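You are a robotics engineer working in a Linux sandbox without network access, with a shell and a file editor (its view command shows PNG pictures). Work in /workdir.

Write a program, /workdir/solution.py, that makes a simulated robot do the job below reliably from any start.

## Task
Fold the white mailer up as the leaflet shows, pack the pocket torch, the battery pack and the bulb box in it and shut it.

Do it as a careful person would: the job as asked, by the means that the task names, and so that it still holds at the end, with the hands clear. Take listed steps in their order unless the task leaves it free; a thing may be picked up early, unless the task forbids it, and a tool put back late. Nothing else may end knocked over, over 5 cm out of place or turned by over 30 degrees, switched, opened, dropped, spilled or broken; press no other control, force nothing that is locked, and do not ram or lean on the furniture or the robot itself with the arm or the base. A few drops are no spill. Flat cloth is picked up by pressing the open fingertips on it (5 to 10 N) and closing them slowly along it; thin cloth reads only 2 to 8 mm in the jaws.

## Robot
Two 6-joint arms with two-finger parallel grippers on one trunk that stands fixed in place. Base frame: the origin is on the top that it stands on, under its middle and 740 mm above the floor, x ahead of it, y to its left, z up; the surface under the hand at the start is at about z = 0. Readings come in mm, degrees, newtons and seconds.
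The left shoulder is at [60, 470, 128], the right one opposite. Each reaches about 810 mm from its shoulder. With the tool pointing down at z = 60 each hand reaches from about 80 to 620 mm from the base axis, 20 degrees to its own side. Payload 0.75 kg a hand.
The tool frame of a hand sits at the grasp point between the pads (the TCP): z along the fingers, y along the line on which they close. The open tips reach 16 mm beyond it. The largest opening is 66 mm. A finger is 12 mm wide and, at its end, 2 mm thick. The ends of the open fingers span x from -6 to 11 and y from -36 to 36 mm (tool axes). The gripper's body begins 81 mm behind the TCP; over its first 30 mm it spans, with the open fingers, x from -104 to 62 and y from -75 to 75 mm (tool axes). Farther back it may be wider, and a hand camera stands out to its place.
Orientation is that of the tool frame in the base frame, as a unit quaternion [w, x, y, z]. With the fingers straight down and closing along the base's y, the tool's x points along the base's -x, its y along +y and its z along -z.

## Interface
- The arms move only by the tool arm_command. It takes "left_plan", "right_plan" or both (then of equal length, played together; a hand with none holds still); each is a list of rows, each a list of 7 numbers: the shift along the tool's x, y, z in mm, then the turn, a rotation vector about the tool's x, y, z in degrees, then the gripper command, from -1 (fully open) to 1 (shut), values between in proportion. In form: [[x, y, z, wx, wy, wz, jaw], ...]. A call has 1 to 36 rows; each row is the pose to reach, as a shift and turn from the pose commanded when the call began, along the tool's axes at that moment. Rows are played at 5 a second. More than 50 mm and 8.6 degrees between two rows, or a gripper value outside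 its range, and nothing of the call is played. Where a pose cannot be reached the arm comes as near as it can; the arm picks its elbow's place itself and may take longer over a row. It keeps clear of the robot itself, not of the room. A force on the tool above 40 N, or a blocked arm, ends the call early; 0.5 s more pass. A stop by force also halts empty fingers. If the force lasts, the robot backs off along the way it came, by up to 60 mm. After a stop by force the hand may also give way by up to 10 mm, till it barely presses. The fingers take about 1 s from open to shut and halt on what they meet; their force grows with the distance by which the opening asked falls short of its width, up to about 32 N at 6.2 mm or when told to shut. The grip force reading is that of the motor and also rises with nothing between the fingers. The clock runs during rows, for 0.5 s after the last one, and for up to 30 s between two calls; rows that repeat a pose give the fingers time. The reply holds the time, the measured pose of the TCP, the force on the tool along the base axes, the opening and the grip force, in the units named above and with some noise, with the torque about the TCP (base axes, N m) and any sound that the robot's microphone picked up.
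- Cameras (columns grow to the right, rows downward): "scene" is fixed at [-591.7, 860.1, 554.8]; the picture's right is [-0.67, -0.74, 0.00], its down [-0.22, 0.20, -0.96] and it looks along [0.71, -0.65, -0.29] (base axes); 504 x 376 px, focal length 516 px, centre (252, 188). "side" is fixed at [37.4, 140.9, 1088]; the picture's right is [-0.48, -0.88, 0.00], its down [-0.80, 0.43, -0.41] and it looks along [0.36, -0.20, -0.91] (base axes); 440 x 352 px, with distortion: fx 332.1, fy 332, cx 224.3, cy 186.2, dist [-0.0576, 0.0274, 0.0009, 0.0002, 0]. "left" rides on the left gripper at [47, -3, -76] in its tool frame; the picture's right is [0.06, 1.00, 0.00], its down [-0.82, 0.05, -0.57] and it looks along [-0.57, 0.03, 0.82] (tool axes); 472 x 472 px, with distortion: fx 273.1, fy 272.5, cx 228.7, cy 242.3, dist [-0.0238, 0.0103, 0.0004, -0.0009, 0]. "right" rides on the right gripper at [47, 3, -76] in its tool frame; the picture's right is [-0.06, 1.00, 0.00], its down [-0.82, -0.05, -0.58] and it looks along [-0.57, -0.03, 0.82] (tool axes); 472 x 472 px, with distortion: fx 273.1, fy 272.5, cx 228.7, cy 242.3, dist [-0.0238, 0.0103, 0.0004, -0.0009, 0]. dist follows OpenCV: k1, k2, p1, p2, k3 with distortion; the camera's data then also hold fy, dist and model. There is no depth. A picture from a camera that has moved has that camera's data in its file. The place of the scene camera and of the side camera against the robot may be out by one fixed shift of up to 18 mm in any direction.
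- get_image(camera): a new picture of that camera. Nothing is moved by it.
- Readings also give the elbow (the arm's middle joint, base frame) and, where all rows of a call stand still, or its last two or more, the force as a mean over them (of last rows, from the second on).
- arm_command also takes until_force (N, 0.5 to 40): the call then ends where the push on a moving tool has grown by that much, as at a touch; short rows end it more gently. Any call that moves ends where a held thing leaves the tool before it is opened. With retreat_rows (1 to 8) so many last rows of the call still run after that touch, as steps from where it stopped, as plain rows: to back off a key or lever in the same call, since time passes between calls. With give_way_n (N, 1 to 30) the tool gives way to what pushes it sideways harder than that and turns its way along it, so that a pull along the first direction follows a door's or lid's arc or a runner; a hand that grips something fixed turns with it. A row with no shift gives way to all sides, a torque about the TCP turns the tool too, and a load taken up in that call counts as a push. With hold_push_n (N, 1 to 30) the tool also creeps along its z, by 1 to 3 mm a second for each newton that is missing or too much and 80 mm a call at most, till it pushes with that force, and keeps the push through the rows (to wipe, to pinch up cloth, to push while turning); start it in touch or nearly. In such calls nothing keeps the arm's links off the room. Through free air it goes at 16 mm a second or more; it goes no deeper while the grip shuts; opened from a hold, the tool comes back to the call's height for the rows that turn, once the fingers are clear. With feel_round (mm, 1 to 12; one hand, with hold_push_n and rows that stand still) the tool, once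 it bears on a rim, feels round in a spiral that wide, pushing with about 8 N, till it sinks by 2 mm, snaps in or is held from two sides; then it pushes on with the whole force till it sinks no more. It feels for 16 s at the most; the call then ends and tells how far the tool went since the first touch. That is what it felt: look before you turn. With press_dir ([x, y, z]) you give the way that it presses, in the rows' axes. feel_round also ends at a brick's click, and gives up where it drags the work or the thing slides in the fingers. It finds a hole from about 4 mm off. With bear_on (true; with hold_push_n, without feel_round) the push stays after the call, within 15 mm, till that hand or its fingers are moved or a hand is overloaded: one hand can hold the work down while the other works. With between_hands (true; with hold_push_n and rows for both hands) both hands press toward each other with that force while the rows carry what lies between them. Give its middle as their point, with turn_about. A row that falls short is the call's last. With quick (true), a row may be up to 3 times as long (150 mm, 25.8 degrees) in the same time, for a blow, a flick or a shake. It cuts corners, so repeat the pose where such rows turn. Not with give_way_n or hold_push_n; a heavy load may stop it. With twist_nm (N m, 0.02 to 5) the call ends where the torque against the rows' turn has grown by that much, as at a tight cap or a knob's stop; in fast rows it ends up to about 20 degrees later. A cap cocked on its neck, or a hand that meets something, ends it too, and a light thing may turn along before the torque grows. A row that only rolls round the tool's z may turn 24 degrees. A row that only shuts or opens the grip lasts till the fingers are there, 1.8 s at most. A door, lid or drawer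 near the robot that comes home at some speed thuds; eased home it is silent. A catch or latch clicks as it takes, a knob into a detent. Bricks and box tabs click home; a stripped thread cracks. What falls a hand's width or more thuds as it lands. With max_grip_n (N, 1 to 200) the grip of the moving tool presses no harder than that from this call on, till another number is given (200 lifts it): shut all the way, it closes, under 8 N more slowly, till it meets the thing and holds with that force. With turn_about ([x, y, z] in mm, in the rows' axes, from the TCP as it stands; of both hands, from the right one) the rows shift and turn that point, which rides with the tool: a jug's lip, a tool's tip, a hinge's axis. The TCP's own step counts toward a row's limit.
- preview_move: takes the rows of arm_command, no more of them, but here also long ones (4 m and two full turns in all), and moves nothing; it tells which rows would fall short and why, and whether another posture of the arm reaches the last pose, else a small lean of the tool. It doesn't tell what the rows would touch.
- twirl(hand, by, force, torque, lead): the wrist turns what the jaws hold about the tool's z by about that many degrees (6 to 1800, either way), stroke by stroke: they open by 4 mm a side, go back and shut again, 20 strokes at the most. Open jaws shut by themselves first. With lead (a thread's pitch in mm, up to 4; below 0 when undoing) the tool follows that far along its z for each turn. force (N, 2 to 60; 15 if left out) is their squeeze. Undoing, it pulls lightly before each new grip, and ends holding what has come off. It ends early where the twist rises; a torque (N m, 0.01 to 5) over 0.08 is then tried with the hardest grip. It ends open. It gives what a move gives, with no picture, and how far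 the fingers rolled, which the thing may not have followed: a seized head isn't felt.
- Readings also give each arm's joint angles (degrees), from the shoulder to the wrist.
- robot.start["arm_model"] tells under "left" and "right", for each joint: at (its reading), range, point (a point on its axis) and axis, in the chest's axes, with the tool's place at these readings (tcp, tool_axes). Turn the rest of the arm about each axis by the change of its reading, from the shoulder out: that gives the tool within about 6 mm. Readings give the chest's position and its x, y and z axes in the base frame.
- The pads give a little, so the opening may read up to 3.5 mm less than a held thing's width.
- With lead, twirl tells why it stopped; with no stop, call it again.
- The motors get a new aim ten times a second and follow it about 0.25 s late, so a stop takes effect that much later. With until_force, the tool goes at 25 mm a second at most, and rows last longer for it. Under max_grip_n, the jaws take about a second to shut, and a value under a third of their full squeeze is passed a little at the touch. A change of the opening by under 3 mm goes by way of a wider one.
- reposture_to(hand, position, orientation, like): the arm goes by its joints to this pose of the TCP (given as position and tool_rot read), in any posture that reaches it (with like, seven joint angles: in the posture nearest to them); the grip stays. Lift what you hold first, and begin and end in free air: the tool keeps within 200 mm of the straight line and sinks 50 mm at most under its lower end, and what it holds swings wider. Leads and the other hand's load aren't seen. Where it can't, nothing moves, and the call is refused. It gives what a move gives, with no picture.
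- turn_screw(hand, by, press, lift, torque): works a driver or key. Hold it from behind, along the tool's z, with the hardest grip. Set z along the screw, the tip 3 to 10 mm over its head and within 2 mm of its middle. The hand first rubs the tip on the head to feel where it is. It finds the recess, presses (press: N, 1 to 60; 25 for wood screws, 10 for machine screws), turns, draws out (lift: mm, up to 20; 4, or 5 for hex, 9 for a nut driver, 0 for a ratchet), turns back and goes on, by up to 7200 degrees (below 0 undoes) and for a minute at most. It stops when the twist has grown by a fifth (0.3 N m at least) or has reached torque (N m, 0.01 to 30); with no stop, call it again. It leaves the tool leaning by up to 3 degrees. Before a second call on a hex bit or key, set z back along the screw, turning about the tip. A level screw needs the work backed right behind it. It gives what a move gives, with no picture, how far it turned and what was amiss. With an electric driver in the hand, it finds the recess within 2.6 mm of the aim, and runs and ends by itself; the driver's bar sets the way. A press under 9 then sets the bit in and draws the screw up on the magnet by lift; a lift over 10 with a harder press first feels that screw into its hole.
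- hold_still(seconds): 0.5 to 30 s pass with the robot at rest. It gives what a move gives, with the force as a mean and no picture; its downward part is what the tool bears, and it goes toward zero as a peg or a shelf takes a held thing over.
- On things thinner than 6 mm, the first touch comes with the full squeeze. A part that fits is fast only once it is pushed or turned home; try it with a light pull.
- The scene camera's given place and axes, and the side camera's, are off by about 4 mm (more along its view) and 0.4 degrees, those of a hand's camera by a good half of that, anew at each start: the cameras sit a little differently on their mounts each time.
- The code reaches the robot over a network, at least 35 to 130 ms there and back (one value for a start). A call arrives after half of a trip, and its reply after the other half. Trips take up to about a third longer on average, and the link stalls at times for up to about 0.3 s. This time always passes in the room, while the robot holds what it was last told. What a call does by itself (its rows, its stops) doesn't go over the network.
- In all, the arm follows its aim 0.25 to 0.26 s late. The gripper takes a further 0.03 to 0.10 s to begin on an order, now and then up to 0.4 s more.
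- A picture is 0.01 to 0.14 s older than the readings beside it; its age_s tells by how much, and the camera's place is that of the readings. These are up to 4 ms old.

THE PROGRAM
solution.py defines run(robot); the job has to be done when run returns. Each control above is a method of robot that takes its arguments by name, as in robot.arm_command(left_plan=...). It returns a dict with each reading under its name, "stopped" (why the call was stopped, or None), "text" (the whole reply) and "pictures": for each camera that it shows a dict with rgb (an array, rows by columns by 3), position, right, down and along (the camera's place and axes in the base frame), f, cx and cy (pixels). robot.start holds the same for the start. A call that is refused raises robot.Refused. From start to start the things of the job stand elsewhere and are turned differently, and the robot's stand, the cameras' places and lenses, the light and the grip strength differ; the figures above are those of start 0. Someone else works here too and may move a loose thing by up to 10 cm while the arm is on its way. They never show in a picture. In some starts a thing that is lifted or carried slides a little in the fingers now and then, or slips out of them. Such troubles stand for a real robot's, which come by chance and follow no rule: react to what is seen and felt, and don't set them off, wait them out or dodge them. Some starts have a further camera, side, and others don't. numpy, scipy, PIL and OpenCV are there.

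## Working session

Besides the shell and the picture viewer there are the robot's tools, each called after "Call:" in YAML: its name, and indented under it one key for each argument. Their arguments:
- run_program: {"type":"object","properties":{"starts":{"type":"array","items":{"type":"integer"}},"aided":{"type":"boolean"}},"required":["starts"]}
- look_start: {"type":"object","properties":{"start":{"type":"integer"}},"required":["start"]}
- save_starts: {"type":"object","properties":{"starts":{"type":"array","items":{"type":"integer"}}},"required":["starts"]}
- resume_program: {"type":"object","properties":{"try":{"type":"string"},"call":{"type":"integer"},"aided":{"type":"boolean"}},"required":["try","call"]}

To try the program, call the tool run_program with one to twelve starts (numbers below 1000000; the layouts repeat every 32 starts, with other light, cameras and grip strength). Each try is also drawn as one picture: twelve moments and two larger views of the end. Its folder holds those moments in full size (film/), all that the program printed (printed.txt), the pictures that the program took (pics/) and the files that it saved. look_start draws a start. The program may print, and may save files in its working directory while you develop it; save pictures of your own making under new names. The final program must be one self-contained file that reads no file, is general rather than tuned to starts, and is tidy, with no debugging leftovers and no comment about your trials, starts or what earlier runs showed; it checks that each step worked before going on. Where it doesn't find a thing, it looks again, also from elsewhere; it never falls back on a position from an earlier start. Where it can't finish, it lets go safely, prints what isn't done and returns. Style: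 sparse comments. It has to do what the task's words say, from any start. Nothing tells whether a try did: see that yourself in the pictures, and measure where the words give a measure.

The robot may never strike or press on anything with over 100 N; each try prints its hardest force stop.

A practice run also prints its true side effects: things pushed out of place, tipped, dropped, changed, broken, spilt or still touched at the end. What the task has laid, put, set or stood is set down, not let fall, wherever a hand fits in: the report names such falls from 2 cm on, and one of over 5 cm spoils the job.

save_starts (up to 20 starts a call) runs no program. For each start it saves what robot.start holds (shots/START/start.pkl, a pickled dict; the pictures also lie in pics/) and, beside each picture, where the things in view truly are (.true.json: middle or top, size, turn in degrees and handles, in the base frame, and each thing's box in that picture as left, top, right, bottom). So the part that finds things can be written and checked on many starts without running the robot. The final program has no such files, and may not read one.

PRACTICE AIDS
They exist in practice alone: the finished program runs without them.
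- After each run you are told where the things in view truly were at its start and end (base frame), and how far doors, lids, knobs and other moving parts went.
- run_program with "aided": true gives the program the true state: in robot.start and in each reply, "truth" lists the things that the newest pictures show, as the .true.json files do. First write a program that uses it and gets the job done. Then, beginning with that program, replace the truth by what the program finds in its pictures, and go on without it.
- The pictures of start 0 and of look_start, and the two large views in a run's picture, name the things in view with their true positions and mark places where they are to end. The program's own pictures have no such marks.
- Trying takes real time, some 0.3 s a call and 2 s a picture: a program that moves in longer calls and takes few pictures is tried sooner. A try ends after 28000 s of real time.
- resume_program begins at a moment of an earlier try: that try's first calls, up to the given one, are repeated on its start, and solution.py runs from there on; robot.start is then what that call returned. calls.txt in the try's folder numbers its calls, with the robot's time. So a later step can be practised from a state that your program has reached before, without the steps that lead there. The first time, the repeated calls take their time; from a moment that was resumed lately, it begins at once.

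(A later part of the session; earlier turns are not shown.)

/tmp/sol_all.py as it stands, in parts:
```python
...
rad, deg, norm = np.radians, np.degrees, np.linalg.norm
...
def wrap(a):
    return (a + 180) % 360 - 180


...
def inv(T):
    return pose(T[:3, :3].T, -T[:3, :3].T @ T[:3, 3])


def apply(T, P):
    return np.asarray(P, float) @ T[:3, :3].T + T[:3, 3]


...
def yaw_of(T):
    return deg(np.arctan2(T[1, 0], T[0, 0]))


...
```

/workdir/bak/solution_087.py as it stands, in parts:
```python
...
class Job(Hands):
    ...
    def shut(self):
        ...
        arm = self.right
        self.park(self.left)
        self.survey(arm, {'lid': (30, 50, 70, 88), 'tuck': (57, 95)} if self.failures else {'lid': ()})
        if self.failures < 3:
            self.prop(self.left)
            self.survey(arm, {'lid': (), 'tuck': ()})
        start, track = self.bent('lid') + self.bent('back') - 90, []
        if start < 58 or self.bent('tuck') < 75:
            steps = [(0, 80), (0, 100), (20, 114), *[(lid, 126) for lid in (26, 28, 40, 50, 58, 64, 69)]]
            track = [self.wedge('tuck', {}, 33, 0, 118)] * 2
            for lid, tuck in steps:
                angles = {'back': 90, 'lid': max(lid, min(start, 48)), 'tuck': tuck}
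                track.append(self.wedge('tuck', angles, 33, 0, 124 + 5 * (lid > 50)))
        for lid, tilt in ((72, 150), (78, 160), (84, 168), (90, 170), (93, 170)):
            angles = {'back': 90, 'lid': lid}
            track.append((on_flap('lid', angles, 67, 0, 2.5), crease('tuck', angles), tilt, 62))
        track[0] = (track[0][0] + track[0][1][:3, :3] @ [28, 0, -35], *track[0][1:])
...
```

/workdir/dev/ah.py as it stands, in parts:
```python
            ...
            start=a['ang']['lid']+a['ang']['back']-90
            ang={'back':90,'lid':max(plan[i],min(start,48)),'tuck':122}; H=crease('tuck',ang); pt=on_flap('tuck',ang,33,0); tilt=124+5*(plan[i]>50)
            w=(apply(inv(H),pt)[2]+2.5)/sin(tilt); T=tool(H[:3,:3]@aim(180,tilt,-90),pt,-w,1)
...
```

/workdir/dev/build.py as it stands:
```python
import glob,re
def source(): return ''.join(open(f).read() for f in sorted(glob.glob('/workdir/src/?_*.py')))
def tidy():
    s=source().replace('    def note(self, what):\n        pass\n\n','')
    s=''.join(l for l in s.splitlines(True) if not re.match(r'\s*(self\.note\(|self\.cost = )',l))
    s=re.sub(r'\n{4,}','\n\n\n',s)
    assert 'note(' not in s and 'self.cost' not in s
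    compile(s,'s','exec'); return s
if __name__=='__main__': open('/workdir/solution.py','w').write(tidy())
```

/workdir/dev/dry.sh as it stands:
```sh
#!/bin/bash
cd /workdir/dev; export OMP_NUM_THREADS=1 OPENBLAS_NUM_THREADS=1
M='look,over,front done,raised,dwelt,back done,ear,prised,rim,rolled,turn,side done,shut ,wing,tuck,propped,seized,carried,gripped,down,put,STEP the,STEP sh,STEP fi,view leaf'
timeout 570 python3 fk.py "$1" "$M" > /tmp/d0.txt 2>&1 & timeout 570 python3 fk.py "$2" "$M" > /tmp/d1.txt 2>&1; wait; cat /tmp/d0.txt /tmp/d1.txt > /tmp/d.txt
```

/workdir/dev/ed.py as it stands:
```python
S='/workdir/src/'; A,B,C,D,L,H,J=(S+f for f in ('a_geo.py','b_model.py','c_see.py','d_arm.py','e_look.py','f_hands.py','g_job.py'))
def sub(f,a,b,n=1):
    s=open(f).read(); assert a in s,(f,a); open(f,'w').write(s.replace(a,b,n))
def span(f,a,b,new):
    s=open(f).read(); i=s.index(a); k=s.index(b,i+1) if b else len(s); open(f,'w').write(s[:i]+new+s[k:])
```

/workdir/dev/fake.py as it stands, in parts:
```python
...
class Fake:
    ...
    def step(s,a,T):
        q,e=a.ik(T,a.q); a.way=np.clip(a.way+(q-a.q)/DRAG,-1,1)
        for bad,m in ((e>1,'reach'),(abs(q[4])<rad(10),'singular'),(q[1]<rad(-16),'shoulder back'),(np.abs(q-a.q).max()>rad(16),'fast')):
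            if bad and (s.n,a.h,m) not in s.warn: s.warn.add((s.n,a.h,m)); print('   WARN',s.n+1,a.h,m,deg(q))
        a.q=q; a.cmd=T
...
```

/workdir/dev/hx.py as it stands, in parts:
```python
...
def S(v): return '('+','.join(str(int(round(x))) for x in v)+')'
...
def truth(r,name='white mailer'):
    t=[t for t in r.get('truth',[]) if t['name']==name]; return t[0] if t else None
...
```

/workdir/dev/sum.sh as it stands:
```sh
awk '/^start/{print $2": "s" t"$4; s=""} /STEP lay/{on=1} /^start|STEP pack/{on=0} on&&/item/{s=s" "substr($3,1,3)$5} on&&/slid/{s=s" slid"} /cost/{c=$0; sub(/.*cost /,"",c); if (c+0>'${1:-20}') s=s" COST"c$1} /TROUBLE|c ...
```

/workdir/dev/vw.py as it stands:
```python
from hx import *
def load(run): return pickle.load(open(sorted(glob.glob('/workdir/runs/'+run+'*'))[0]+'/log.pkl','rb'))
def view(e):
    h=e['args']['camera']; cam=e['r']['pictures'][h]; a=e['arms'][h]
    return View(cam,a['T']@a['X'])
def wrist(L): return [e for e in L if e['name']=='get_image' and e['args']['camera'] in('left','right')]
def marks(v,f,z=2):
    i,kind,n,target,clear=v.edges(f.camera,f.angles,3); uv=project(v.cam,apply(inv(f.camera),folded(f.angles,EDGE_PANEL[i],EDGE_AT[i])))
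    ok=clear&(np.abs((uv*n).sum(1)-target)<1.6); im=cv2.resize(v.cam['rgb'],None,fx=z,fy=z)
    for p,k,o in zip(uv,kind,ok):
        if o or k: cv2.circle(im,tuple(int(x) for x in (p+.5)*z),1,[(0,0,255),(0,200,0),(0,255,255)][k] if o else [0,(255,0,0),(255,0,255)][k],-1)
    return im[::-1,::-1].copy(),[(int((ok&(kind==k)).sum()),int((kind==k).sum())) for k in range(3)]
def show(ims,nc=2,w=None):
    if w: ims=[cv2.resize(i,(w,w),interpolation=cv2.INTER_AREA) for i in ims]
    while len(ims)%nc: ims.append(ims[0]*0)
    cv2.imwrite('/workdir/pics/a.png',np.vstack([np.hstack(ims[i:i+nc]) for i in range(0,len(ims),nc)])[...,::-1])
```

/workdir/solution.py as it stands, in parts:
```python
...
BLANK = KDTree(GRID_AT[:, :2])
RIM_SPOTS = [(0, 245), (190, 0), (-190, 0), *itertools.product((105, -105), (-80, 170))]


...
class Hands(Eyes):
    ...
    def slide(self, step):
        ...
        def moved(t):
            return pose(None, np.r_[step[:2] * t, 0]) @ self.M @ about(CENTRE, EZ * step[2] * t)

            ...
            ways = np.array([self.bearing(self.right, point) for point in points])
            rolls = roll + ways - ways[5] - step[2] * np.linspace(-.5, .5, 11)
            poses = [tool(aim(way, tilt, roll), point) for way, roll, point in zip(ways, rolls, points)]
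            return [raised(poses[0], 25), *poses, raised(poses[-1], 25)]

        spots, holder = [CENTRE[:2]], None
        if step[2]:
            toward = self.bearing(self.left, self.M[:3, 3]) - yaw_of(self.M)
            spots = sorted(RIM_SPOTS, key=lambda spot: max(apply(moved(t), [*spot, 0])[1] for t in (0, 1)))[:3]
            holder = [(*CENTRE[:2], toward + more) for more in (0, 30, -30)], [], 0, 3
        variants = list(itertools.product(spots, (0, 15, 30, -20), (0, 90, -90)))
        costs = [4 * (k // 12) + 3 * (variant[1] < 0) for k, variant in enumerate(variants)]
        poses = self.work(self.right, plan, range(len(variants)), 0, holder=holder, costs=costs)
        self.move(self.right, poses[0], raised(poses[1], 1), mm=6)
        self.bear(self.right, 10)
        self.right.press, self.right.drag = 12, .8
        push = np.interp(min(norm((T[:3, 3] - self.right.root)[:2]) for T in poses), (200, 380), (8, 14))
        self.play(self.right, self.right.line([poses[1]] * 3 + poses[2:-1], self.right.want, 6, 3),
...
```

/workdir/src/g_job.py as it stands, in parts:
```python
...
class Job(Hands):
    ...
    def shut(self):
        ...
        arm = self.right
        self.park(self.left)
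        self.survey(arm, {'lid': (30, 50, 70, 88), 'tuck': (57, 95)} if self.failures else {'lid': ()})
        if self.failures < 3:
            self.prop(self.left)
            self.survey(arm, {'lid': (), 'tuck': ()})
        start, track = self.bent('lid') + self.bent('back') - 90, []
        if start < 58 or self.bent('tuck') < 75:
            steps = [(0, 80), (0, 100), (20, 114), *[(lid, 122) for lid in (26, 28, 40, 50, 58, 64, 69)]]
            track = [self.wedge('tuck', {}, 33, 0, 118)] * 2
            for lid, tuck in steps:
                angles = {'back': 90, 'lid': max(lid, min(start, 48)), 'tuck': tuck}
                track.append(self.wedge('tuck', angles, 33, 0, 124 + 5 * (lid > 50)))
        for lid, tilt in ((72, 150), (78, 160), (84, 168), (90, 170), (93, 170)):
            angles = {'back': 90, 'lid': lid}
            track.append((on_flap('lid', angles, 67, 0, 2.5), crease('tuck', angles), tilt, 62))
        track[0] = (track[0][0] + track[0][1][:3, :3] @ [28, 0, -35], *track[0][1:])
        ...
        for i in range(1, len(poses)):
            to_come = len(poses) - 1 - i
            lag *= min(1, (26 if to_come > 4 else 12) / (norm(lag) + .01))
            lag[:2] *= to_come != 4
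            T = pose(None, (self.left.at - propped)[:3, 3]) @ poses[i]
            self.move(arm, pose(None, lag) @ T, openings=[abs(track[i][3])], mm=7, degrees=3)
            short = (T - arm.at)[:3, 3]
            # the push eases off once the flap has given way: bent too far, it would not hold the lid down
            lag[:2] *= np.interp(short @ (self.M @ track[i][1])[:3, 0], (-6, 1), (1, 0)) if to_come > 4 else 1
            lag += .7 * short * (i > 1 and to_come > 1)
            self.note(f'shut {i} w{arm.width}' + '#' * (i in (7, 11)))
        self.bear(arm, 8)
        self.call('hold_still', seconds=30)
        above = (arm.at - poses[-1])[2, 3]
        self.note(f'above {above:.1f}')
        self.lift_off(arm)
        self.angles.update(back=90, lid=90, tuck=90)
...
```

```bash
cd /workdir/dev; python3 - <<'E'
from ed import *
sub(J,"*[(lid, 122) for lid in","*[(lid, 126) for lid in")
sub(J,"[:3, 0], (-6, 1), (1, 0))","[:3, 0], (-5, 2), (1, 0))")
E
sed -i "s/'tuck':122/'tuck':126/" ah.py
for s in 547 515 526; do echo == $s; awk '/STEP laying/{f=1} /STEP the front/{f=0} f' ../runs/088_start$s/dbg.txt | grep -v "look\|item\|grip\|down" | cut -c1-210; done; grep -B8 -A3 "TROUBLE the right hand cannot" ../runs/088_start218/dbg.txt | cut -c1-200
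```

```text
== 547
 31 STEP laying the blank ready: M(6,-1,-1) r(208,125,300) e(0,0,1) F(-4,4,3) clock 40
 56 view steps [  0.    0.    0.    0.    0.   89.3 -44.1 131.1   0. ]: M(5,-1,-1)
 56 work 0 cost 3: M(5,-1,-1)
 59 work hold [ 0.  54.  41.9] 40 0 cost 5: M(5,-1,-1)
  75 !! stopped in row 30 (right hand): the force on the tool passed its limit at 42 N (the readings are from after the stop); the commanded pose is now the measured one
 76 TROUBLE stopped in row 30 (right hand): the force on the tool passed its limit at 42 N (the readings are from after the stop); the commanded pose is now the measured one: M(17,11,16) r(180,132,0) e(0,0,0) F
 82 STEP laying the blank ready: M(17,8,16) r(181,133,56) e(1,0,0) F(3,1,-5) clock 105
 92 view steps [  0.    0.    0.    0.    0.   73.3 -49.7 127.6   0. ]: M(6,-3,0)
 92 work 12 cost 7: M(6,-3,0)
 95 work hold [ 0.  54.  -3.7] 40 0 cost 3: M(6,-3,0)
112 slid: M(-11,14,-29) r(187,3,1) e(-3,3,-1) F(-7,-7,3)
119 view steps [  0.    0.    0.    0.    0.   17.4 -61.8 113.8   0. ]: M(2,-5,-1)
119 work 2 cost 2: M(2,-5,-1)
122 work hold [  0.   54.  -56.4] 40 0 cost 4: M(2,-5,-1)
138 slid: M(4,-3,-4) r(110,-79,3) e(4,1,1) F(-8,-6,12)
145 view steps [  0.    0.    0.    0.    0.    0.5 -69.4 110.4   0. ]: M(0,-7,-1)
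145 work 2 cost 1: M(0,-7,-1)
153 slid: M(0,-1,-1) r(-2,61,5) e(-2,7,3) F(2,-9,15)
157 view steps [ -3.9 -20.2   0.    0.    0.    0.5   3.   16.    0. ]: M(0,-5,-1)
== 515
 31 STEP laying the blank ready: M(6,-2,-1) r(210,125,296) e(0,1,2) F(-3,3,2) clock 39
 55 view steps [  0.    0.    0.    0.    0.   89.2 -44.1 129.8   0. ]: M(6,-1,-1)
 55 work 0 cost 3: M(6,-1,-1)
 58 work hold [ 0.  54.  41.7] 40 0 cost 5: M(6,-1,-1)
  74 !! stopped in row 31 (right hand): the force on the tool passed its limit at 40 N (the readings are from after the stop); the commanded pose is now the measured one
 75 TROUBLE stopped in row 31 (right hand): the force on the tool passed its limit at 40 N (the readings are from after the stop); the commanded pose is now the measured one: M(18,14,17) r(177,139,0) e(0,0,0) F
 81 STEP laying the blank ready: M(18,11,17) r(175,140,56) e(-2,0,1) F(-1,0,-4) clock 100
 90 view steps [  0.    0.    0.    0.    0.   71.8 -52.2 125.1   0. ]: M(7,-3,0)
 90 work 10 cost 5: M(7,-3,0)
 93 work hold [ 0. 54. -5.] 40 0 cost 3: M(7,-3,0)
109 slid: M(8,7,-19) r(109,-82,4) e(4,-2,1) F(-9,-7,13)
116 view steps [  0.    0.    0.    0.    0.    7.6 -76.  108.6   0. ]: M(-1,-8,0)
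116 work 0 cost 2: M(-1,-8,0)
119 work hold [  0.   54.  -64.4] 40 0 cost 4: M(-1,-8,0)
134 slid: M(2,-3,-1) r(109,-78,3) e(4,2,1) F(-9,-7,14)
142 view steps [  0.    0.    0.    0.    0.   -0.9 -79.3 107.1   0. ]: M(-1,-8,0)
142 work 1 cost 2: M(-1,-8,0)
151 slid: M(-1,-2,0) r(-2,61,4) e(-2,7,2) F(4,-9,16)
155 view steps [ 0.   0.   0.   0.   0.  -1.9  1.7 -4.6  0. ]: M(-1,-7,-1)
== 526
 31 STEP laying the blank ready: M(2,-2,0) r(84,232,299) e(0,0,1) F(-4,-1,2) clock 40
  66 !!  right hand out of reach, approached as far as the arm can: row 6 (row 6: the arm would meet the robot's body; short by 5.0 mm and 0.0 degrees)
 67 TROUBLE a move fell short: M(2,-2,0) r(188,174,7) e(0,0,0) F(1,2,2)
 70 REFUSED it found no way there; nothing moved [  -4.7   -9.1  148.7   17.8   59.  -142.8] [  -4.5   -9.1  148.8   17.9   59.  -142.8]: M(2,-2,0) l(-412,-379,224) e(0,-2,-1) F(1,0,-4)
 72 STEP laying the blank ready: M(2,-2,0) r(189,195,57) e(-1,-1,1) F(0,0,-3) clock 88
 93 view steps [  7.2  69.7   0.    0.    0.  141.2 -77.   76.    0. ]: M(3,-1,0)
 93 work 5 cost 2: M(3,-1,0)
100 slid: M(0,-1,1) r(-4,50,3) e(-4,-4,0) F(7,5,14)
105 view steps [  0.    0.    0.    0.    0.  140.2 -78.1  75.2   0. ]: M(2,-1,0)
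105 work 2 cost 3: M(2,-1,0)
108 work hold [ 0.  54.  39.7] 30 180 cost 4: M(2,-1,0)
  125 !! stopped in row 5 (right hand): the force on the tool passed its limit at 42 N (the readings are from after the stop); the commanded pose is now the measured one
126 TROUBLE stopped in row 5 (right hand): the force on the tool passed its limit at 42 N (the readings are from after the stop); the commanded pose is now the measured one: M(17,12,22) r(152,185,0) e(0,0,0) F(
132 STEP laying the blank ready: M(17,10,22) r(151,185,54) e(-1,0,0) F(0,1,-3) clock 176
143 view steps [  0.    0.    0.    0.    0.  117.5 -88.3  75.    0. ]: M(2,-3,0)
143 work 10 cost 4: M(2,-3,0)
146 work hold [ 0.  54.  76.3] 40 0 cost 2: M(2,-3,0)
163 slid: M(-24,21,-34) r(185,-6,2) e(-5,-6,-2) F(-6,-16,22)
171 view steps [   0.     0.     0.     0.     0.    84.  -100.1   73.4    0. ]: M(-1,-2,0)
171 work 0 cost 4: M(-1,-2,0)
174 work hold [  0.   54.  -17.5] 30 180 cost 4: M(-1,-2,0)
189 slid: M(1,19,-20) r(109,-81,3) e(4,-1,1) F(-8,-6,11)
196 view steps [   0.     0.     0.     0.     0.     6.6 -116.2   52.6    0. ]: M(-2,0,0)
196 work 5 cost 2: M(-2,0,0)
199 work hold [  0.   54.  -90.7] 30 180 cost 4: M(-2,0,0)
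215 slid: M(1,2,1) r(109,-76,3) e(4,4,0) F(-8,-7,16)
223 view steps [   0.     0.     0.     0.     0.    -1.3 -117.1   48.     0. ]: M(-1,-4,0)
223 work 5 cost 3: M(-1,-4,0)
232 slid: M(1,5,-1) r(-1,62,4) e(-1,7,1) F(6,0,15)
237 view steps [ 0.   0.   0.   0.   0.  -1.8 -2.6 -1.4  0. ]: M(-2,-2,0)
612 look 177 0.60 0.02 0.06 : M(-4,6,-1)
617 tuck twisted 1.7: back=82 lid=-15 tuck=99 M(-6,8,-1) t1 r(1,97,158) e(0,-10,5) F(0,0,2)
620 tuck left: lid=-4 tuck=57 M(-4,5,0) t1 r(-55,28,213) e(0,-3,-2) F(1,0,-3)
624 look 271 0.75 0.01 0.02 lid~5 tuck~54: M(-3,6,0) t1
624 STEP the right wing: M(-3,6,0) t1 r(-41,-22,275) e(1,0,-2) F(1,-1,2) clock 964
627 look 282 0.76 0.01 0.02 lid~6 wing-~2: M(-2,8,0)
627 work [-35   1] cost 5: M(-2,8,0)
632 look 149 0.66 0.02 0.04 : M(-2,6,0)
633 TROUBLE the right hand cannot reach [ 227. -135.  172.]: M(-2,6,0) r(-163,78,163) e(-1,1,-3) F(-4,3,-2)
638 STEP the right wing: M(-2,6,0) r(-162,76,164) e(0,-2,-3) F(-1,1,0) clock 978
644 look 274 0.74 0.01 0.09 : M(-2,4,-1)
644 work [-30  -1] cost -2: M(-2,4,-1)
```

```bash
cd /workdir/dev; cat > sl.py <<'E'
from vw import *
import sys
rows=[]
for run in sorted(sum((glob.glob('/workdir/runs/'+g+'*') for g in sys.argv[1:]),[])):
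    try: L=pickle.load(open(run+'/log.pkl','rb'))
    except: continue
    K=[k for k,e in enumerate(L) if e['tag'].startswith('work hold [ 0') or e['tag'].startswith('work hold [  0')]
    K=[k for k in K if L[k-1]['tag']!=L[k]['tag']]
    for k in K:
        var=L[k-1]['tag'].split()[1]
        j=next((j for j in range(k,len(L)) if L[j]['tag']=='slid' or L[j]['tag'].startswith('TROUBLE')),None)
        if j is None: continue
        seg=[e for e in L[k:j] if e['name']=='arm_command' and e['arms']['right']['T'][2,3]<24]
        if len(seg)<3: continue
        P=[e['arms']['right']['T'][:3,3] for e in seg]; d=[norm(p[:2]-[60,-470]) for p in P]
        m=truth(L[j-1]['r']); 
        if not m: continue
        spot=apply(inv(L[k]['M']),P[0])
        err=wrap(m['yaw']-yaw_of(L[j]['M']))
        rows.append((d[0],f"{run[14:17]} {run[23:]:3} d{d[0]:.0f}->{d[-1]:.0f} k{var} tilt{(0,15,30,-20)[int(var)%12//3]} spot{S(spot[:2])} turn{wrap(yaw_of(L[j]['M'])-yaw_of(L[k]['M'])):.0f} err{err:.0f} F{norm(L[j-1]['r']['right_ft_force']):.0f} {L[j]['tag'][:20]}"))
for r in sorted(rows): print(r[1])
E
python3 sl.py 062 072 078 088 2>&1 | head -90
```

```text
062 217 d152->337 k9 tilt-20 spot(105,-76) turn73 err-12 F23 slid
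088 533 d157->318 k11 tilt-20 spot(182,2) turn56 err-15 F15 slid
088 547 d174->301 k0 tilt0 spot(193,3) turn0 err16 F25 TROUBLE stopped in r
088 515 d176->309 k0 tilt0 spot(193,5) turn0 err17 F4 TROUBLE stopped in r
088 544 d178->337 k2 tilt0 spot(185,0) turn53 err-27 F28 slid
088 515 d182->388 k10 tilt-20 spot(106,-78) turn83 err-19 F17 slid
078 437 d185->345 k11 tilt-20 spot(183,3) turn56 err-14 F15 slid
078 423 d191->335 k0 tilt0 spot(192,6) turn0 err26 F7 TROUBLE stopped in r
088 423 d193->368 k0 tilt0 spot(189,6) turn59 err-30 F21 slid
088 544 d195->388 k2 tilt0 spot(99,-80) turn76 err-19 F12 slid
078 416 d200->354 k2 tilt0 spot(184,-3) turn53 err-24 F24 slid
088 416 d201->360 k2 tilt0 spot(184,-3) turn53 err-29 F6 slid
072 299 d202->336 k2 tilt0 spot(104,-79) turn49 err-12 F14 slid
062 221 d211->214 k10 tilt-20 spot(-98,-80) turn-11 err1 F23 slid
062 220 d211->216 k10 tilt-20 spot(-101,-81) turn-20 err1 F28 slid
088 423 d216->415 k2 tilt0 spot(102,-79) turn84 err-17 F15 slid
088 537 d216->432 k14 tilt0 spot(186,-1) turn73 err-37 F18 slid
062 205 d217->324 k2 tilt0 spot(104,-79) turn37 err-3 F21 slid
078 423 d217->428 k0 tilt0 spot(108,-77) turn86 err-19 F13 slid
088 526 d217->358 k10 tilt-20 spot(190,-1) turn67 err-34 F28 slid
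088 416 d220->402 k2 tilt0 spot(101,-79) turn78 err-18 F14 slid
088 547 d228->483 k12 tilt0 spot(195,2) turn84 err-29 F10 slid
078 416 d229->406 k2 tilt0 spot(99,-78) turn72 err-13 F14 slid
062 206 d230->438 k2 tilt0 spot(102,-78) turn90 err-13 F19 slid
072 318 d233->408 k2 tilt0 spot(104,-78) turn93 err-17 F14 slid
062 206 d234->304 k11 tilt-20 spot(184,-7) turn81 err-18 F34 slid
062 219 d237->202 k10 tilt-20 spot(-97,-86) turn-33 err5 F28 slid
088 537 d239->329 k2 tilt0 spot(104,-77) turn30 err-7 F13 slid
088 526 d254->456 k0 tilt0 spot(107,-76) turn97 err-20 F14 slid
078 437 d256->442 k14 tilt0 spot(187,1) turn64 err-25 F17 slid
088 526 d263->242 k2 tilt0 spot(186,-5) turn-0 err22 F4 TROUBLE stopped in r
072 298 d264->390 k1 tilt0 spot(110,-86) turn41 err-4 F15 slid
072 294 d276->448 k2 tilt0 spot(102,-81) turn91 err-15 F15 slid
088 533 d276->467 k14 tilt0 spot(188,2) turn65 err-23 F25 slid
078 437 d278->340 k2 tilt0 spot(104,-78) turn20 err-3 F12 slid
088 538 d280->456 k2 tilt0 spot(101,-82) turn92 err-17 F15 slid
062 218 d280->456 k2 tilt0 spot(103,-80) turn92 err-13 F18 slid
088 218 d281->455 k2 tilt0 spot(100,-81) turn93 err-17 F11 slid
088 533 d310->363 k2 tilt0 spot(104,-78) turn17 err-1 F15 slid
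088 547 d311->373 k2 tilt0 spot(103,-76) turn20 err-4 F15 slid
072 299 d323->342 k2 tilt0 spot(106,-78) turn5 err-1 F18 slid
072 297 d348->366 k3 tilt15 spot(105,-82) turn5 err0 F19 slid
088 297 d353->369 k0 tilt0 spot(107,-79) turn5 err-1 F18 slid
088 544 d356->390 k2 tilt0 spot(104,-79) turn10 err-0 F18 slid
088 515 d358->386 k0 tilt0 spot(110,-81) turn9 err-1 F18 slid
088 416 d369->396 k2 tilt0 spot(103,-78) turn8 err-0 F19 slid
072 318 d381->400 k2 tilt0 spot(105,-78) turn6 err0 F19 slid
088 423 d392->416 k2 tilt0 spot(103,-77) turn7 err0 F19 slid
078 423 d394->426 k5 tilt15 spot(100,-77) turn9 err1 F16 slid
088 526 d414->441 k5 tilt15 spot(98,-79) turn8 err1 F19 slid
072 294 d422->443 k5 tilt15 spot(99,-79) turn5 err3 F18 slid
088 218 d434->452 k2 tilt0 spot(105,-79) turn5 err0 F20 slid
088 538 d438->458 k2 tilt0 spot(103,-78) turn6 err0 F20 slid
```

```bash
cd /workdir/dev; python3 - <<'E'
from ed import *
sub(H,"RIM_SPOTS = [(0, 245), (190, 0), (-190, 0), *itertools.product((105, -105), (-80, 170))]\n","")
sub(H,"""            spots = sorted(RIM_SPOTS, key=lambda spot: max(apply(moved(t), [*spot, 0])[1] for t in (0, 1)))[:3]
""","""            behind = 30 * np.sign(step[2])      # the fingertips creep ahead over the card as it turns
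            spots = [(0, 245), (180, -behind), (-180, behind), *itertools.product((105, -105), (-80, 170))]
            spots = sorted(spots, key=lambda spot: max(apply(moved(t), [*spot, 0])[1] for t in (0, 1)))[:3]
""")
E
grep -n RIM_SPOTS ../src/*.py; python3 build.py; timeout 400 ./dry.sh '[5]' '[2]' '[3]' '[14]'; sh sum.sh; tail -qn2 /tmp/d[0-3].txt; cd ..; cp solution.py bak/solution_089.py; rm -rf bak/src_089; cp -r src bak/src_089; head -3 solution.py; wc -l solution.py
```

```text
5:  bul(198,-427) bul(270,-485) slid slid slid slid slid COST27:275 COST29:320 COST25:376 COST24:409 t975
2:  bat(231,-447) bat(495,-380) slid slid COST27:218 COST29:262 COST26:318 COST23:351 t901
The mailer is folded, packed and shut.
start 5 time 975 calls 611 cpu 21
The mailer is folded, packed and shut.
start 2 time 901 calls 555 cpu 19
"""Folds the white mailer, packs the torch, the battery pack and the bulb box, and shuts it."""
import itertools
import re
1704 solution.py
```

Call:
run_program:
  starts: [576,577,579,583,585,586,590,595,601,602,604,607]

```text
start 576: the program ran to its end; ended at 1157 s after 703 calls; force stops 0; side effects: none; picture: runs/089_start576/film.png
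truly, at the start (base frame, mm): white mailer middle [230.0, -232.0, 2.0], turned -92.0 degrees; pocket torch middle [424.0, 51.0, 9.0], turned 81.0 degrees; white mailer inside top [234.0, -233.0, 3.0], turned -92.0 degrees; battery pack middle [329.0, -509.0, 8.0], turned -26.0 degrees; bulb box middle [358.0, -428.0, 8.0], turned 8.0 degrees; white mailer left inner wall middle [238.0, -44.0, 2.0], turned to 0.0 degrees (shut 90.0, open 0.0); white mailer left wall top middle [236.0, -78.0, 2.0], turned to 0.0 degrees (shut 90.0, open 0.0); white mailer left outer wall middle [235.0, -113.0, 2.0], turned to -0.0 degrees (shut 90.0, open 0.0); white mailer left back ear middle [317.0, -128.0, 2.0], turned to 0.0 degrees (shut 90.0, open 0.0); white mailer left front ear middle [152.0, -121.0, 2.0], turned to -0.0 degrees (shut 90.0, open 0.0); white mailer left lid wing middle [400.0, -140.0, 2.0], turned to 0.0 degrees (shut 90.0, open 0.0); white mailer back wall middle [314.0, -236.0, 2.0], turned to -0.0 degrees (shut 90.0, open 0.0); white mailer right lid wing middle [392.0, -340.0, 2.0], turned to 0.0 degrees (shut 90.0, open 0.0); white mailer right back ear middle [308.0, -344.0, 2.0], turned to 0.0 degrees (shut 90.0, open 0.0); white mailer right inner wall middle [222.0, -421.0, 2.0], turned to 0.0 degrees (shut 90.0, open 0.0); white mailer lid middle [396.0, -240.0, 2.0], turned to -0.0 degrees (shut 90.0, open 0.0)
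truly, at the end (base frame, mm): white mailer middle [315.0, 48.0, 2.0], turned 89.0 degrees; pocket torch middle [288.0, 57.0, 12.0], turned 88.0 degrees; white mailer inside top [311.0, 48.0, 3.0], turned 89.0 degrees; battery pack middle [332.0, 72.0, 11.0], turned -87.0 degrees; bulb box middle [328.0, 5.0, 11.0], turned -2.0 degrees; reflector cup middle [328.0, 360.0, 12.0], turned -90.0 degrees; reflector cup middle [328.0, 435.0, 12.0], turned -90.0 degrees; lens disc middle [408.0, 360.0, 9.0], turned -90.0 degrees; lens disc middle [408.0, 435.0, 9.0], turned -90.0 degrees; lens disc middle [408.0, 285.0, 9.0], turned -90.0 degrees; lamp module middle [258.0, 285.0, 8.0], turned -90.0 degrees; alloy thumb nut middle [483.0, 380.0, 9.0], turned 90.0 degrees; driver block middle [503.0, 440.0, 13.0], turned -90.0 degrees; switch cap middle [488.0, 285.0, 8.0], turned -90.0 degrees; alloy thumb nut middle [533.0, 335.0, 9.0], turned 90.0 degrees; white mailer right wall top middle [316.0, 133.0, 65.0], turned to 80.9 degrees (shut 90.0, open 0.0)
truly, parts that move: white mailer left inner wall turns from 90 (shut) to 0 (open) degrees: 0 at the start, 0 to 104.3 on the way, 97.8 at the end; white mailer left wall top turns from 90 (shut) to 0 (open) degrees: 0 at the start, -0.6 to 98.3 on the way, 81.5 at the end; white mailer left outer wall turns from 90 (shut) to 0 (open) degrees: -0 at the start, -0.1 to 90.4 on the way, 89.6 at the end; white mailer left back ear turns from 90 (shut) to 0 (open) degrees: 0 at the start, -19.1 to 151.4 on the way, 89.5 at the end; white mailer left front ear turns from 90 (shut) to 0 (open) degrees: -0 at the start, -33.7 to 156 on the way, 89.5 at the end; white mailer left lid wing turns from 90 (shut) to 0 (open) degrees: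 0 at the start, -1.4 to 163.9 on the way, 95.3 at the end; white mailer back wall turns from 90 (shut) to 0 (open) degrees: -0 at the start, -0.1 to 144.7 on the way, 91.2 at the end; white mailer right lid wing turns from 90 (shut) to 0 (open) degrees: 0 at the start, 0 to 165.4 on the way, 95.7 at the end
The mailer is folded, packed and shut.

start 577: the program ran to its end; ended at 1233 s after 703 calls; force stops 0; side effects: none; picture: runs/089_start577/film.png
truly, at the start (base frame, mm): white mailer middle [307.0, -158.0, 2.0], turned 167.0 degrees; pocket torch middle [307.0, 119.0, 9.0], turned 59.0 degrees; white mailer inside top [306.0, -162.0, 3.0], turned 167.0 degrees; battery pack middle [308.0, -503.0, 8.0], turned 27.0 degrees; bulb box middle [391.0, -470.0, 8.0], turned 40.0 degrees; lens disc middle [408.0, 435.0, 9.0], turned -90.0 degrees; reflector cup middle [328.0, 435.0, 12.0], turned -90.0 degrees; driver block middle [503.0, 440.0, 13.0], turned -90.0 degrees; white mailer tuck flap middle [250.0, -396.0, 2.0], turned to -0.0 degrees (shut 90.0, open 0.0); lens disc middle [408.0, 360.0, 9.0], turned -90.0 degrees; white mailer left lid wing middle [366.0, -343.0, 2.0], turned to 0.0 degrees (shut 90.0, open 0.0); alloy thumb nut middle [483.0, 380.0, 9.0], turned 90.0 degrees; reflector cup middle [328.0, 360.0, 12.0], turned -90.0 degrees; white mailer lid middle [268.0, -320.0, 2.0], turned to -0.0 degrees (shut 90.0, open 0.0); lamp module middle [258.0, 360.0, 8.0], turned -90.0 degrees; lens disc middle [408.0, 285.0, 9.0], turned -90.0 degrees
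truly, at the end (base frame, mm): white mailer middle [319.0, 49.0, 2.0], turned 90.0 degrees; pocket torch middle [289.0, 58.0, 12.0], turned 90.0 degrees; white mailer inside top [315.0, 49.0, 3.0], turned 90.0 degrees; battery pack middle [333.0, 73.0, 11.0], turned -87.0 degrees; bulb box middle [329.0, 10.0, 11.0], turned 0.0 degrees; reflector cup middle [328.0, 360.0, 12.0], turned -90.0 degrees; reflector cup middle [328.0, 435.0, 12.0], turned -90.0 degrees; lens disc middle [408.0, 360.0, 9.0], turned -90.0 degrees; lamp module middle [258.0, 360.0, 8.0], turned -90.0 degrees; lens disc middle [408.0, 435.0, 9.0], turned -90.0 degrees; reflector cup middle [328.0, 285.0, 12.0], turned -90.0 degrees; lens disc middle [408.0, 285.0, 9.0], turned -90.0 degrees; lamp module middle [258.0, 285.0, 8.0], turned -90.0 degrees; alloy thumb nut middle [483.0, 380.0, 9.0], turned 90.0 degrees; driver block middle [503.0, 440.0, 13.0], turned -90.0 degrees; switch cap middle [488.0, 285.0, 8.0], turned -90.0 degrees
truly, parts that move: white mailer tuck flap turns from 90 (shut) to 0 (open) degrees: -0 at the start, -0 to 128.3 on the way, 88.2 at the end; white mailer left lid wing turns from 90 (shut) to 0 (open) degrees: 0 at the start, -0.1 to 159.6 on the way, 95.6 at the end; white mailer lid turns from 90 (shut) to 0 (open) degrees: -0 at the start, -5.5 to 91.4 on the way, 91.4 at the end; white mailer left back ear turns from 90 (shut) to 0 (open) degrees: 0 at the start, -18.1 to 152.2 on the way, 89.5 at the end; white mailer back wall turns from 90 (shut) to 0 (open) degrees: -0 at the start, -0 to 144.3 on the way, 91.2 at the end; white mailer right back ear turns from 90 (shut) to 0 (open) degrees: 0 at the start, -18.1 to 145 on the way, 89.5 at the end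; white mailer right outer wall turns from 90 (shut) to 0 (open) degrees: -0 at the start, -0.2 to 90.4 on the way, 89.6 at the end; white mailer front wall turns from 90 (shut) to 0 (open) degrees: 0 at the start, 0 to 147 on the way, 89.1 at the end
At the right ears: an ear does not stay in
The mailer is folded, packed and shut.

start 579: the program ran to its end; ended at 1145 s after 678 calls; force stops 0; side effects: none; picture: runs/089_start579/film.png
truly, at the start (base frame, mm): white mailer middle [207.0, -201.0, 2.0], turned -90.0 degrees; pocket torch middle [383.0, 174.0, 9.0], turned 20.0 degrees; white mailer inside top [211.0, -201.0, 3.0], turned -90.0 degrees; battery pack middle [245.0, -477.0, 8.0], turned 49.0 degrees; bulb box middle [545.0, -406.0, 8.0], turned 41.0 degrees; lens disc middle [408.0, 435.0, 9.0], turned -90.0 degrees; reflector cup middle [328.0, 435.0, 12.0], turned -90.0 degrees; driver block middle [503.0, 440.0, 13.0], turned -90.0 degrees; lens disc middle [408.0, 360.0, 9.0], turned -90.0 degrees; alloy thumb nut middle [483.0, 380.0, 9.0], turned 90.0 degrees; reflector cup middle [328.0, 360.0, 12.0], turned -90.0 degrees; lamp module middle [258.0, 435.0, 8.0], turned -90.0 degrees; lamp module middle [258.0, 360.0, 8.0], turned -90.0 degrees; lens disc middle [408.0, 285.0, 9.0], turned -90.0 degrees; alloy thumb nut middle [533.0, 335.0, 9.0], turned 90.0 degrees; reflector cup middle [328.0, 285.0, 12.0], turned -90.0 degrees
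truly, at the end (base frame, mm): white mailer middle [323.0, 40.0, 2.0], turned 87.0 degrees; pocket torch middle [299.0, 53.0, 12.0], turned 87.0 degrees; white mailer inside top [319.0, 40.0, 3.0], turned 87.0 degrees; battery pack middle [347.0, 62.0, 11.0], turned 84.0 degrees; bulb box middle [337.0, -2.0, 11.0], turned 178.0 degrees; reflector cup middle [328.0, 360.0, 12.0], turned -90.0 degrees; lens disc middle [408.0, 360.0, 9.0], turned -90.0 degrees; reflector cup middle [328.0, 435.0, 12.0], turned -90.0 degrees; reflector cup middle [328.0, 285.0, 12.0], turned -90.0 degrees; lens disc middle [408.0, 435.0, 9.0], turned -90.0 degrees; lamp module middle [258.0, 360.0, 8.0], turned -90.0 degrees; lens disc middle [408.0, 285.0, 9.0], turned -90.0 degrees; lamp module middle [258.0, 435.0, 8.0], turned -90.0 degrees; lamp module middle [258.0, 285.0, 8.0], turned -90.0 degrees; alloy thumb nut middle [483.0, 380.0, 9.0], turned 90.0 degrees; driver block middle [503.0, 440.0, 13.0], turned -90.0 degrees
truly, parts that move: white mailer back wall turns from 90 (shut) to 0 (open) degrees: -0 at the start, -0.1 to 144.3 on the way, 91.2 at the end; white mailer right back ear turns from 90 (shut) to 0 (open) degrees: 0 at the start, -18.2 to 145.4 on the way, 89.5 at the end; white mailer right outer wall turns from 90 (shut) to 0 (open) degrees: -0 at the start, -0.2 to 90.4 on the way, 89.6 at the end; white mailer right wall top turns from 90 (shut) to 0 (open) degrees: 0 at the start, -0.5 to 98.5 on the way, 80.5 at the end; white mailer lid turns from 90 (shut) to 0 (open) degrees: -0 at the start, -5.5 to 91.4 on the way, 91.4 at the end; white mailer right lid wing turns from 90 (shut) to 0 (open) degrees: 0 at the start, 0 to 165.9 on the way, 95.6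 at the end; white mailer front wall turns from 90 (shut) to 0 (open) degrees: 0 at the start, 0 to 147.3 on the way, 87.5 at the end; white mailer left back ear turns from 90 (shut) to 0 (open) degrees: 0 at the start, -18.2 to 154 on the way, 89.5 at the end
The mailer is folded, packed and shut.

start 583: the program ran to its end; ended at 1259 s after 740 calls; force stops 0; side effects: none; picture: runs/089_start583/film.png
truly, at the start (base frame, mm): white mailer middle [253.0, -169.0, 2.0], turned -102.0 degrees; pocket torch middle [201.0, 99.0, 9.0], turned -114.0 degrees; white mailer inside top [257.0, -170.0, 3.0], turned -102.0 degrees; battery pack middle [318.0, -445.0, 8.0], turned 100.0 degrees; bulb box middle [537.0, -446.0, 8.0], turned -146.0 degrees; lens disc middle [408.0, 435.0, 9.0], turned -90.0 degrees; reflector cup middle [328.0, 435.0, 12.0], turned -90.0 degrees; driver block middle [503.0, 440.0, 13.0], turned -90.0 degrees; lens disc middle [408.0, 360.0, 9.0], turned -90.0 degrees; alloy thumb nut middle [483.0, 380.0, 9.0], turned 90.0 degrees; reflector cup middle [328.0, 360.0, 12.0], turned -90.0 degrees; white mailer right back ear middle [312.0, -292.0, 2.0], turned to 0.0 degrees (shut 90.0, open 0.0); white mailer right inner wall middle [215.0, -354.0, 2.0], turned to 0.0 degrees (shut 90.0, open 0.0); lamp module middle [258.0, 435.0, 8.0], turned -90.0 degrees; white mailer right lid wing middle [396.0, -301.0, 2.0], turned to 0.0 degrees (shut 90.0, open 0.0); white mailer right wall top middle [222.0, -320.0, 2.0], turned to 0.0 degrees (shut 90.0, open 0.0)
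truly, at the end (base frame, mm): white mailer middle [306.0, 47.0, 2.0], turned 86.0 degrees; pocket torch middle [277.0, 59.0, 12.0], turned -93.0 degrees; white mailer inside top [302.0, 47.0, 3.0], turned 86.0 degrees; battery pack middle [327.0, 67.0, 11.0], turned 81.0 degrees; bulb box middle [313.0, 5.0, 11.0], turned -4.0 degrees; reflector cup middle [328.0, 360.0, 12.0], turned -90.0 degrees; reflector cup middle [328.0, 435.0, 12.0], turned -90.0 degrees; lens disc middle [408.0, 360.0, 9.0], turned -90.0 degrees; lens disc middle [408.0, 435.0, 9.0], turned -90.0 degrees; lamp module middle [258.0, 360.0, 8.0], turned -90.0 degrees; reflector cup middle [328.0, 285.0, 12.0], turned -90.0 degrees; lamp module middle [258.0, 435.0, 8.0], turned -90.0 degrees; lens disc middle [408.0, 285.0, 9.0], turned -90.0 degrees; lamp module middle [258.0, 285.0, 8.0], turned -90.0 degrees; alloy thumb nut middle [483.0, 380.0, 9.0], turned 90.0 degrees; driver block middle [503.0, 440.0, 13.0], turned -90.0 degrees
truly, parts that move: white mailer right back ear turns from 90 (shut) to 0 (open) degrees: 0 at the start, -21.7 to 143.6 on the way, 89.5 at the end; white mailer right inner wall turns from 90 (shut) to 0 (open) degrees: 0 at the start, 0 to 110.2 on the way, 98.7 at the end; white mailer right lid wing turns from 90 (shut) to 0 (open) degrees: 0 at the start, -0.5 to 166.9 on the way, 95.6 at the end; white mailer right wall top turns from 90 (shut) to 0 (open) degrees: 0 at the start, -0.6 to 97.5 on the way, 80.6 at the end; white mailer back wall turns from 90 (shut) to 0 (open) degrees: -0 at the start, -0.1 to 145.7 on the way, 91.2 at the end; white mailer right outer wall turns from 90 (shut) to 0 (open) degrees: -0 at the start, -0.1 to 90.4 on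 the way, 89.6 at the end; white mailer right front ear turns from 90 (shut) to 0 (open) degrees: -0 at the start, -26.4 to 154.2 on the way, 89.5 at the end; white mailer front wall turns from 90 (shut) to 0 (open) degrees: 0 at the start, 0 to 145.9 on the way, 89.1 at the end
The mailer is folded, packed and shut.

start 585: the program ran to its end; ended at 1162 s after 649 calls; force stops 0; side effects: none; picture: runs/089_start585/film.png
truly, at the start (base frame, mm): white mailer middle [175.0, -313.0, 2.0], turned -5.0 degrees; pocket torch middle [318.0, 93.0, 9.0], turned -18.0 degrees; white mailer inside top [175.0, -309.0, 3.0], turned -5.0 degrees; battery pack middle [334.0, -423.0, 8.0], turned -133.0 degrees; bulb box middle [426.0, -396.0, 8.0], turned 92.0 degrees; driver block middle [453.0, 440.0, 13.0], turned -90.0 degrees; lens disc middle [358.0, 435.0, 9.0], turned -90.0 degrees; alloy thumb nut middle [433.0, 380.0, 9.0], turned 90.0 degrees; lens disc middle [358.0, 360.0, 9.0], turned -90.0 degrees; reflector cup middle [278.0, 435.0, 12.0], turned -90.0 degrees; alloy thumb nut middle [483.0, 335.0, 9.0], turned 90.0 degrees; reflector cup middle [278.0, 360.0, 12.0], turned -90.0 degrees; lens disc middle [358.0, 285.0, 9.0], turned -90.0 degrees; switch cap middle [438.0, 285.0, 8.0], turned -90.0 degrees; lamp module middle [208.0, 435.0, 8.0], turned -90.0 degrees; lamp module middle [208.0, 360.0, 8.0], turned -90.0 degrees
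truly, at the end (base frame, mm): white mailer middle [305.0, 47.0, 2.0], turned 89.0 degrees; pocket torch middle [280.0, 63.0, 12.0], turned -90.0 degrees; white mailer inside top [301.0, 47.0, 3.0], turned 89.0 degrees; battery pack middle [322.0, 69.0, 11.0], turned 86.0 degrees; bulb box middle [318.0, 8.0, 11.0], turned 179.0 degrees; lens disc middle [358.0, 360.0, 9.0], turned -90.0 degrees; lens disc middle [358.0, 435.0, 9.0], turned -90.0 degrees; reflector cup middle [278.0, 360.0, 12.0], turned -90.0 degrees; alloy thumb nut middle [433.0, 380.0, 9.0], turned 90.0 degrees; reflector cup middle [278.0, 435.0, 12.0], turned -90.0 degrees; lens disc middle [358.0, 285.0, 9.0], turned -90.0 degrees; driver block middle [453.0, 440.0, 13.0], turned -90.0 degrees; reflector cup middle [278.0, 285.0, 12.0], turned -90.0 degrees; switch cap middle [438.0, 285.0, 8.0], turned -90.0 degrees; lamp module middle [208.0, 360.0, 8.0], turned -90.0 degrees; alloy thumb nut middle [483.0, 335.0, 9.0], turned 90.0 degrees
truly, parts that move: white mailer back wall turns from 90 (shut) to 0 (open) degrees: -0 at the start, -0.1 to 145.9 on the way, 91.2 at the end; white mailer lid turns from 90 (shut) to 0 (open) degrees: -0 at the start, -7 to 91.4 on the way, 91.4 at the end; white mailer left back ear turns from 90 (shut) to 0 (open) degrees: 0 at the start, -22.3 to 149.7 on the way, 89.5 at the end; white mailer left lid wing turns from 90 (shut) to 0 (open) degrees: 0 at the start, -2.5 to 165.2 on the way, 95.6 at the end; white mailer right back ear turns from 90 (shut) to 0 (open) degrees: 0 at the start, -22.3 to 143.5 on the way, 89.5 at the end; white mailer right lid wing turns from 90 (shut) to 0 (open) degrees: 0 at the start, 0 to 168.3 on the way, 95.2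 at the end; white mailer tuck flap turns from 90 (shut) to 0 (open) degrees: -0 at the start, -0 to 122.5 on the way, 88.2 at the end; white mailer right outer wall turns from 90 (shut) to 0 (open) degrees: -0 at the start, -0.1 to 90.4 on the way, 89.6 at the end
The mailer is folded, packed and shut.

start 586: the program ran to its end; ended at 1146 s after 692 calls; force stops 0; side effects: none; picture: runs/089_start586/film.png
truly, at the start (base frame, mm): white mailer middle [280.0, -187.0, 2.0], turned -37.0 degrees; pocket torch middle [350.0, 129.0, 9.0], turned 81.0 degrees; white mailer inside top [283.0, -184.0, 3.0], turned -37.0 degrees; battery pack middle [421.0, -399.0, 8.0], turned 4.0 degrees; bulb box middle [429.0, -521.0, 8.0], turned -23.0 degrees; lens disc middle [408.0, 435.0, 9.0], turned -90.0 degrees; reflector cup middle [328.0, 435.0, 12.0], turned -90.0 degrees; driver block middle [503.0, 440.0, 13.0], turned -90.0 degrees; lens disc middle [408.0, 360.0, 9.0], turned -90.0 degrees; alloy thumb nut middle [483.0, 380.0, 9.0], turned 90.0 degrees; reflector cup middle [328.0, 360.0, 12.0], turned -90.0 degrees; lamp module middle [258.0, 435.0, 8.0], turned -90.0 degrees; lamp module middle [258.0, 360.0, 8.0], turned -90.0 degrees; lens disc middle [408.0, 285.0, 9.0], turned -90.0 degrees; alloy thumb nut middle [533.0, 335.0, 9.0], turned 90.0 degrees; reflector cup middle [328.0, 285.0, 12.0], turned -90.0 degrees
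truly, at the end (base frame, mm): white mailer middle [314.0, 44.0, 2.0], turned 87.0 degrees; pocket torch middle [283.0, 54.0, 12.0], turned 87.0 degrees; white mailer inside top [310.0, 44.0, 3.0], turned 87.0 degrees; battery pack middle [334.0, 67.0, 11.0], turned 82.0 degrees; bulb box middle [325.0, 2.0, 11.0], turned -3.0 degrees; reflector cup middle [328.0, 360.0, 12.0], turned -90.0 degrees; reflector cup middle [328.0, 435.0, 12.0], turned -90.0 degrees; lens disc middle [408.0, 360.0, 9.0], turned -90.0 degrees; lamp module middle [258.0, 360.0, 8.0], turned -90.0 degrees; lens disc middle [408.0, 435.0, 9.0], turned -90.0 degrees; reflector cup middle [328.0, 285.0, 12.0], turned -90.0 degrees; lamp module middle [258.0, 435.0, 8.0], turned -90.0 degrees; lens disc middle [408.0, 285.0, 9.0], turned -90.0 degrees; lamp module middle [258.0, 285.0, 8.0], turned -90.0 degrees; alloy thumb nut middle [483.0, 380.0, 9.0], turned 90.0 degrees; driver block middle [503.0, 440.0, 13.0], turned -90.0 degrees
truly, parts that move: white mailer front wall turns from 90 (shut) to 0 (open) degrees: 0 at the start, 0 to 147.1 on the way, 89.1 at the end; white mailer left front ear turns from 90 (shut) to 0 (open) degrees: -0 at the start, -27.9 to 156.3 on the way, 89.5 at the end; white mailer right front ear turns from 90 (shut) to 0 (open) degrees: -0 at the start, -27.9 to 149.8 on the way, 89.5 at the end; white mailer left outer wall turns from 90 (shut) to 0 (open) degrees: -0 at the start, -0.1 to 90.4 on the way, 89.6 at the end; white mailer right outer wall turns from 90 (shut) to 0 (open) degrees: -0 at the start, -0.1 to 90.4 on the way, 89.6 at the end; white mailer back wall turns from 90 (shut) to 0 (open) degrees: -0 at the start, -0.1 to 143.8 on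 the way, 91.2 at the end; white mailer left back ear turns from 90 (shut) to 0 (open) degrees: 0 at the start, -16.9 to 151.7 on the way, 89.5 at the end; white mailer left wall top turns from 90 (shut) to 0 (open) degrees: 0 at the start, -0.6 to 96.3 on the way, 84.5 at the end
The mailer is folded, packed and shut.

start 590: the program ran to its end; ended at 1282 s after 769 calls; force stops 1, the hardest at 41 N; side effects: none; picture: runs/089_start590/film.png
truly, at the start (base frame, mm): white mailer middle [251.0, -169.0, 2.0], turned -141.0 degrees; pocket torch middle [318.0, 127.0, 9.0], turned 62.0 degrees; white mailer inside top [254.0, -172.0, 3.0], turned -141.0 degrees; battery pack middle [215.0, -424.0, 8.0], turned 125.0 degrees; bulb box middle [493.0, -443.0, 8.0], turned 96.0 degrees; lens disc middle [408.0, 435.0, 9.0], turned -90.0 degrees; reflector cup middle [328.0, 435.0, 12.0], turned -90.0 degrees; driver block middle [503.0, 440.0, 13.0], turned -90.0 degrees; lens disc middle [408.0, 360.0, 9.0], turned -90.0 degrees; alloy thumb nut middle [483.0, 380.0, 9.0], turned 90.0 degrees; white mailer right lid wing middle [277.0, -362.0, 2.0], turned to 0.0 degrees (shut 90.0, open 0.0); reflector cup middle [328.0, 360.0, 12.0], turned -90.0 degrees; lamp module middle [258.0, 435.0, 8.0], turned -90.0 degrees; white mailer tuck flap middle [405.0, -361.0, 2.0], turned to -0.0 degrees (shut 90.0, open 0.0); white mailer lid middle [355.0, -299.0, 2.0], turned to -0.0 degrees (shut 90.0, open 0.0); lamp module middle [258.0, 360.0, 8.0], turned -90.0 degrees
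truly, at the end (base frame, mm): white mailer middle [314.0, 47.0, 2.0], turned 91.0 degrees; pocket torch middle [286.0, 59.0, 12.0], turned 91.0 degrees; white mailer inside top [310.0, 47.0, 3.0], turned 91.0 degrees; battery pack middle [335.0, 70.0, 11.0], turned 88.0 degrees; bulb box middle [329.0, 7.0, 11.0], turned -180.0 degrees; reflector cup middle [328.0, 360.0, 12.0], turned -90.0 degrees; reflector cup middle [328.0, 435.0, 12.0], turned -90.0 degrees; lens disc middle [408.0, 360.0, 9.0], turned -90.0 degrees; lamp module middle [258.0, 360.0, 8.0], turned -90.0 degrees; lens disc middle [408.0, 435.0, 9.0], turned -90.0 degrees; reflector cup middle [328.0, 285.0, 12.0], turned -90.0 degrees; lamp module middle [258.0, 435.0, 8.0], turned -90.0 degrees; lens disc middle [408.0, 285.0, 9.0], turned -90.0 degrees; lamp module middle [258.0, 285.0, 8.0], turned -90.0 degrees; alloy thumb nut middle [483.0, 380.0, 9.0], turned 90.0 degrees; driver block middle [503.0, 440.0, 13.0], turned -90.0 degrees
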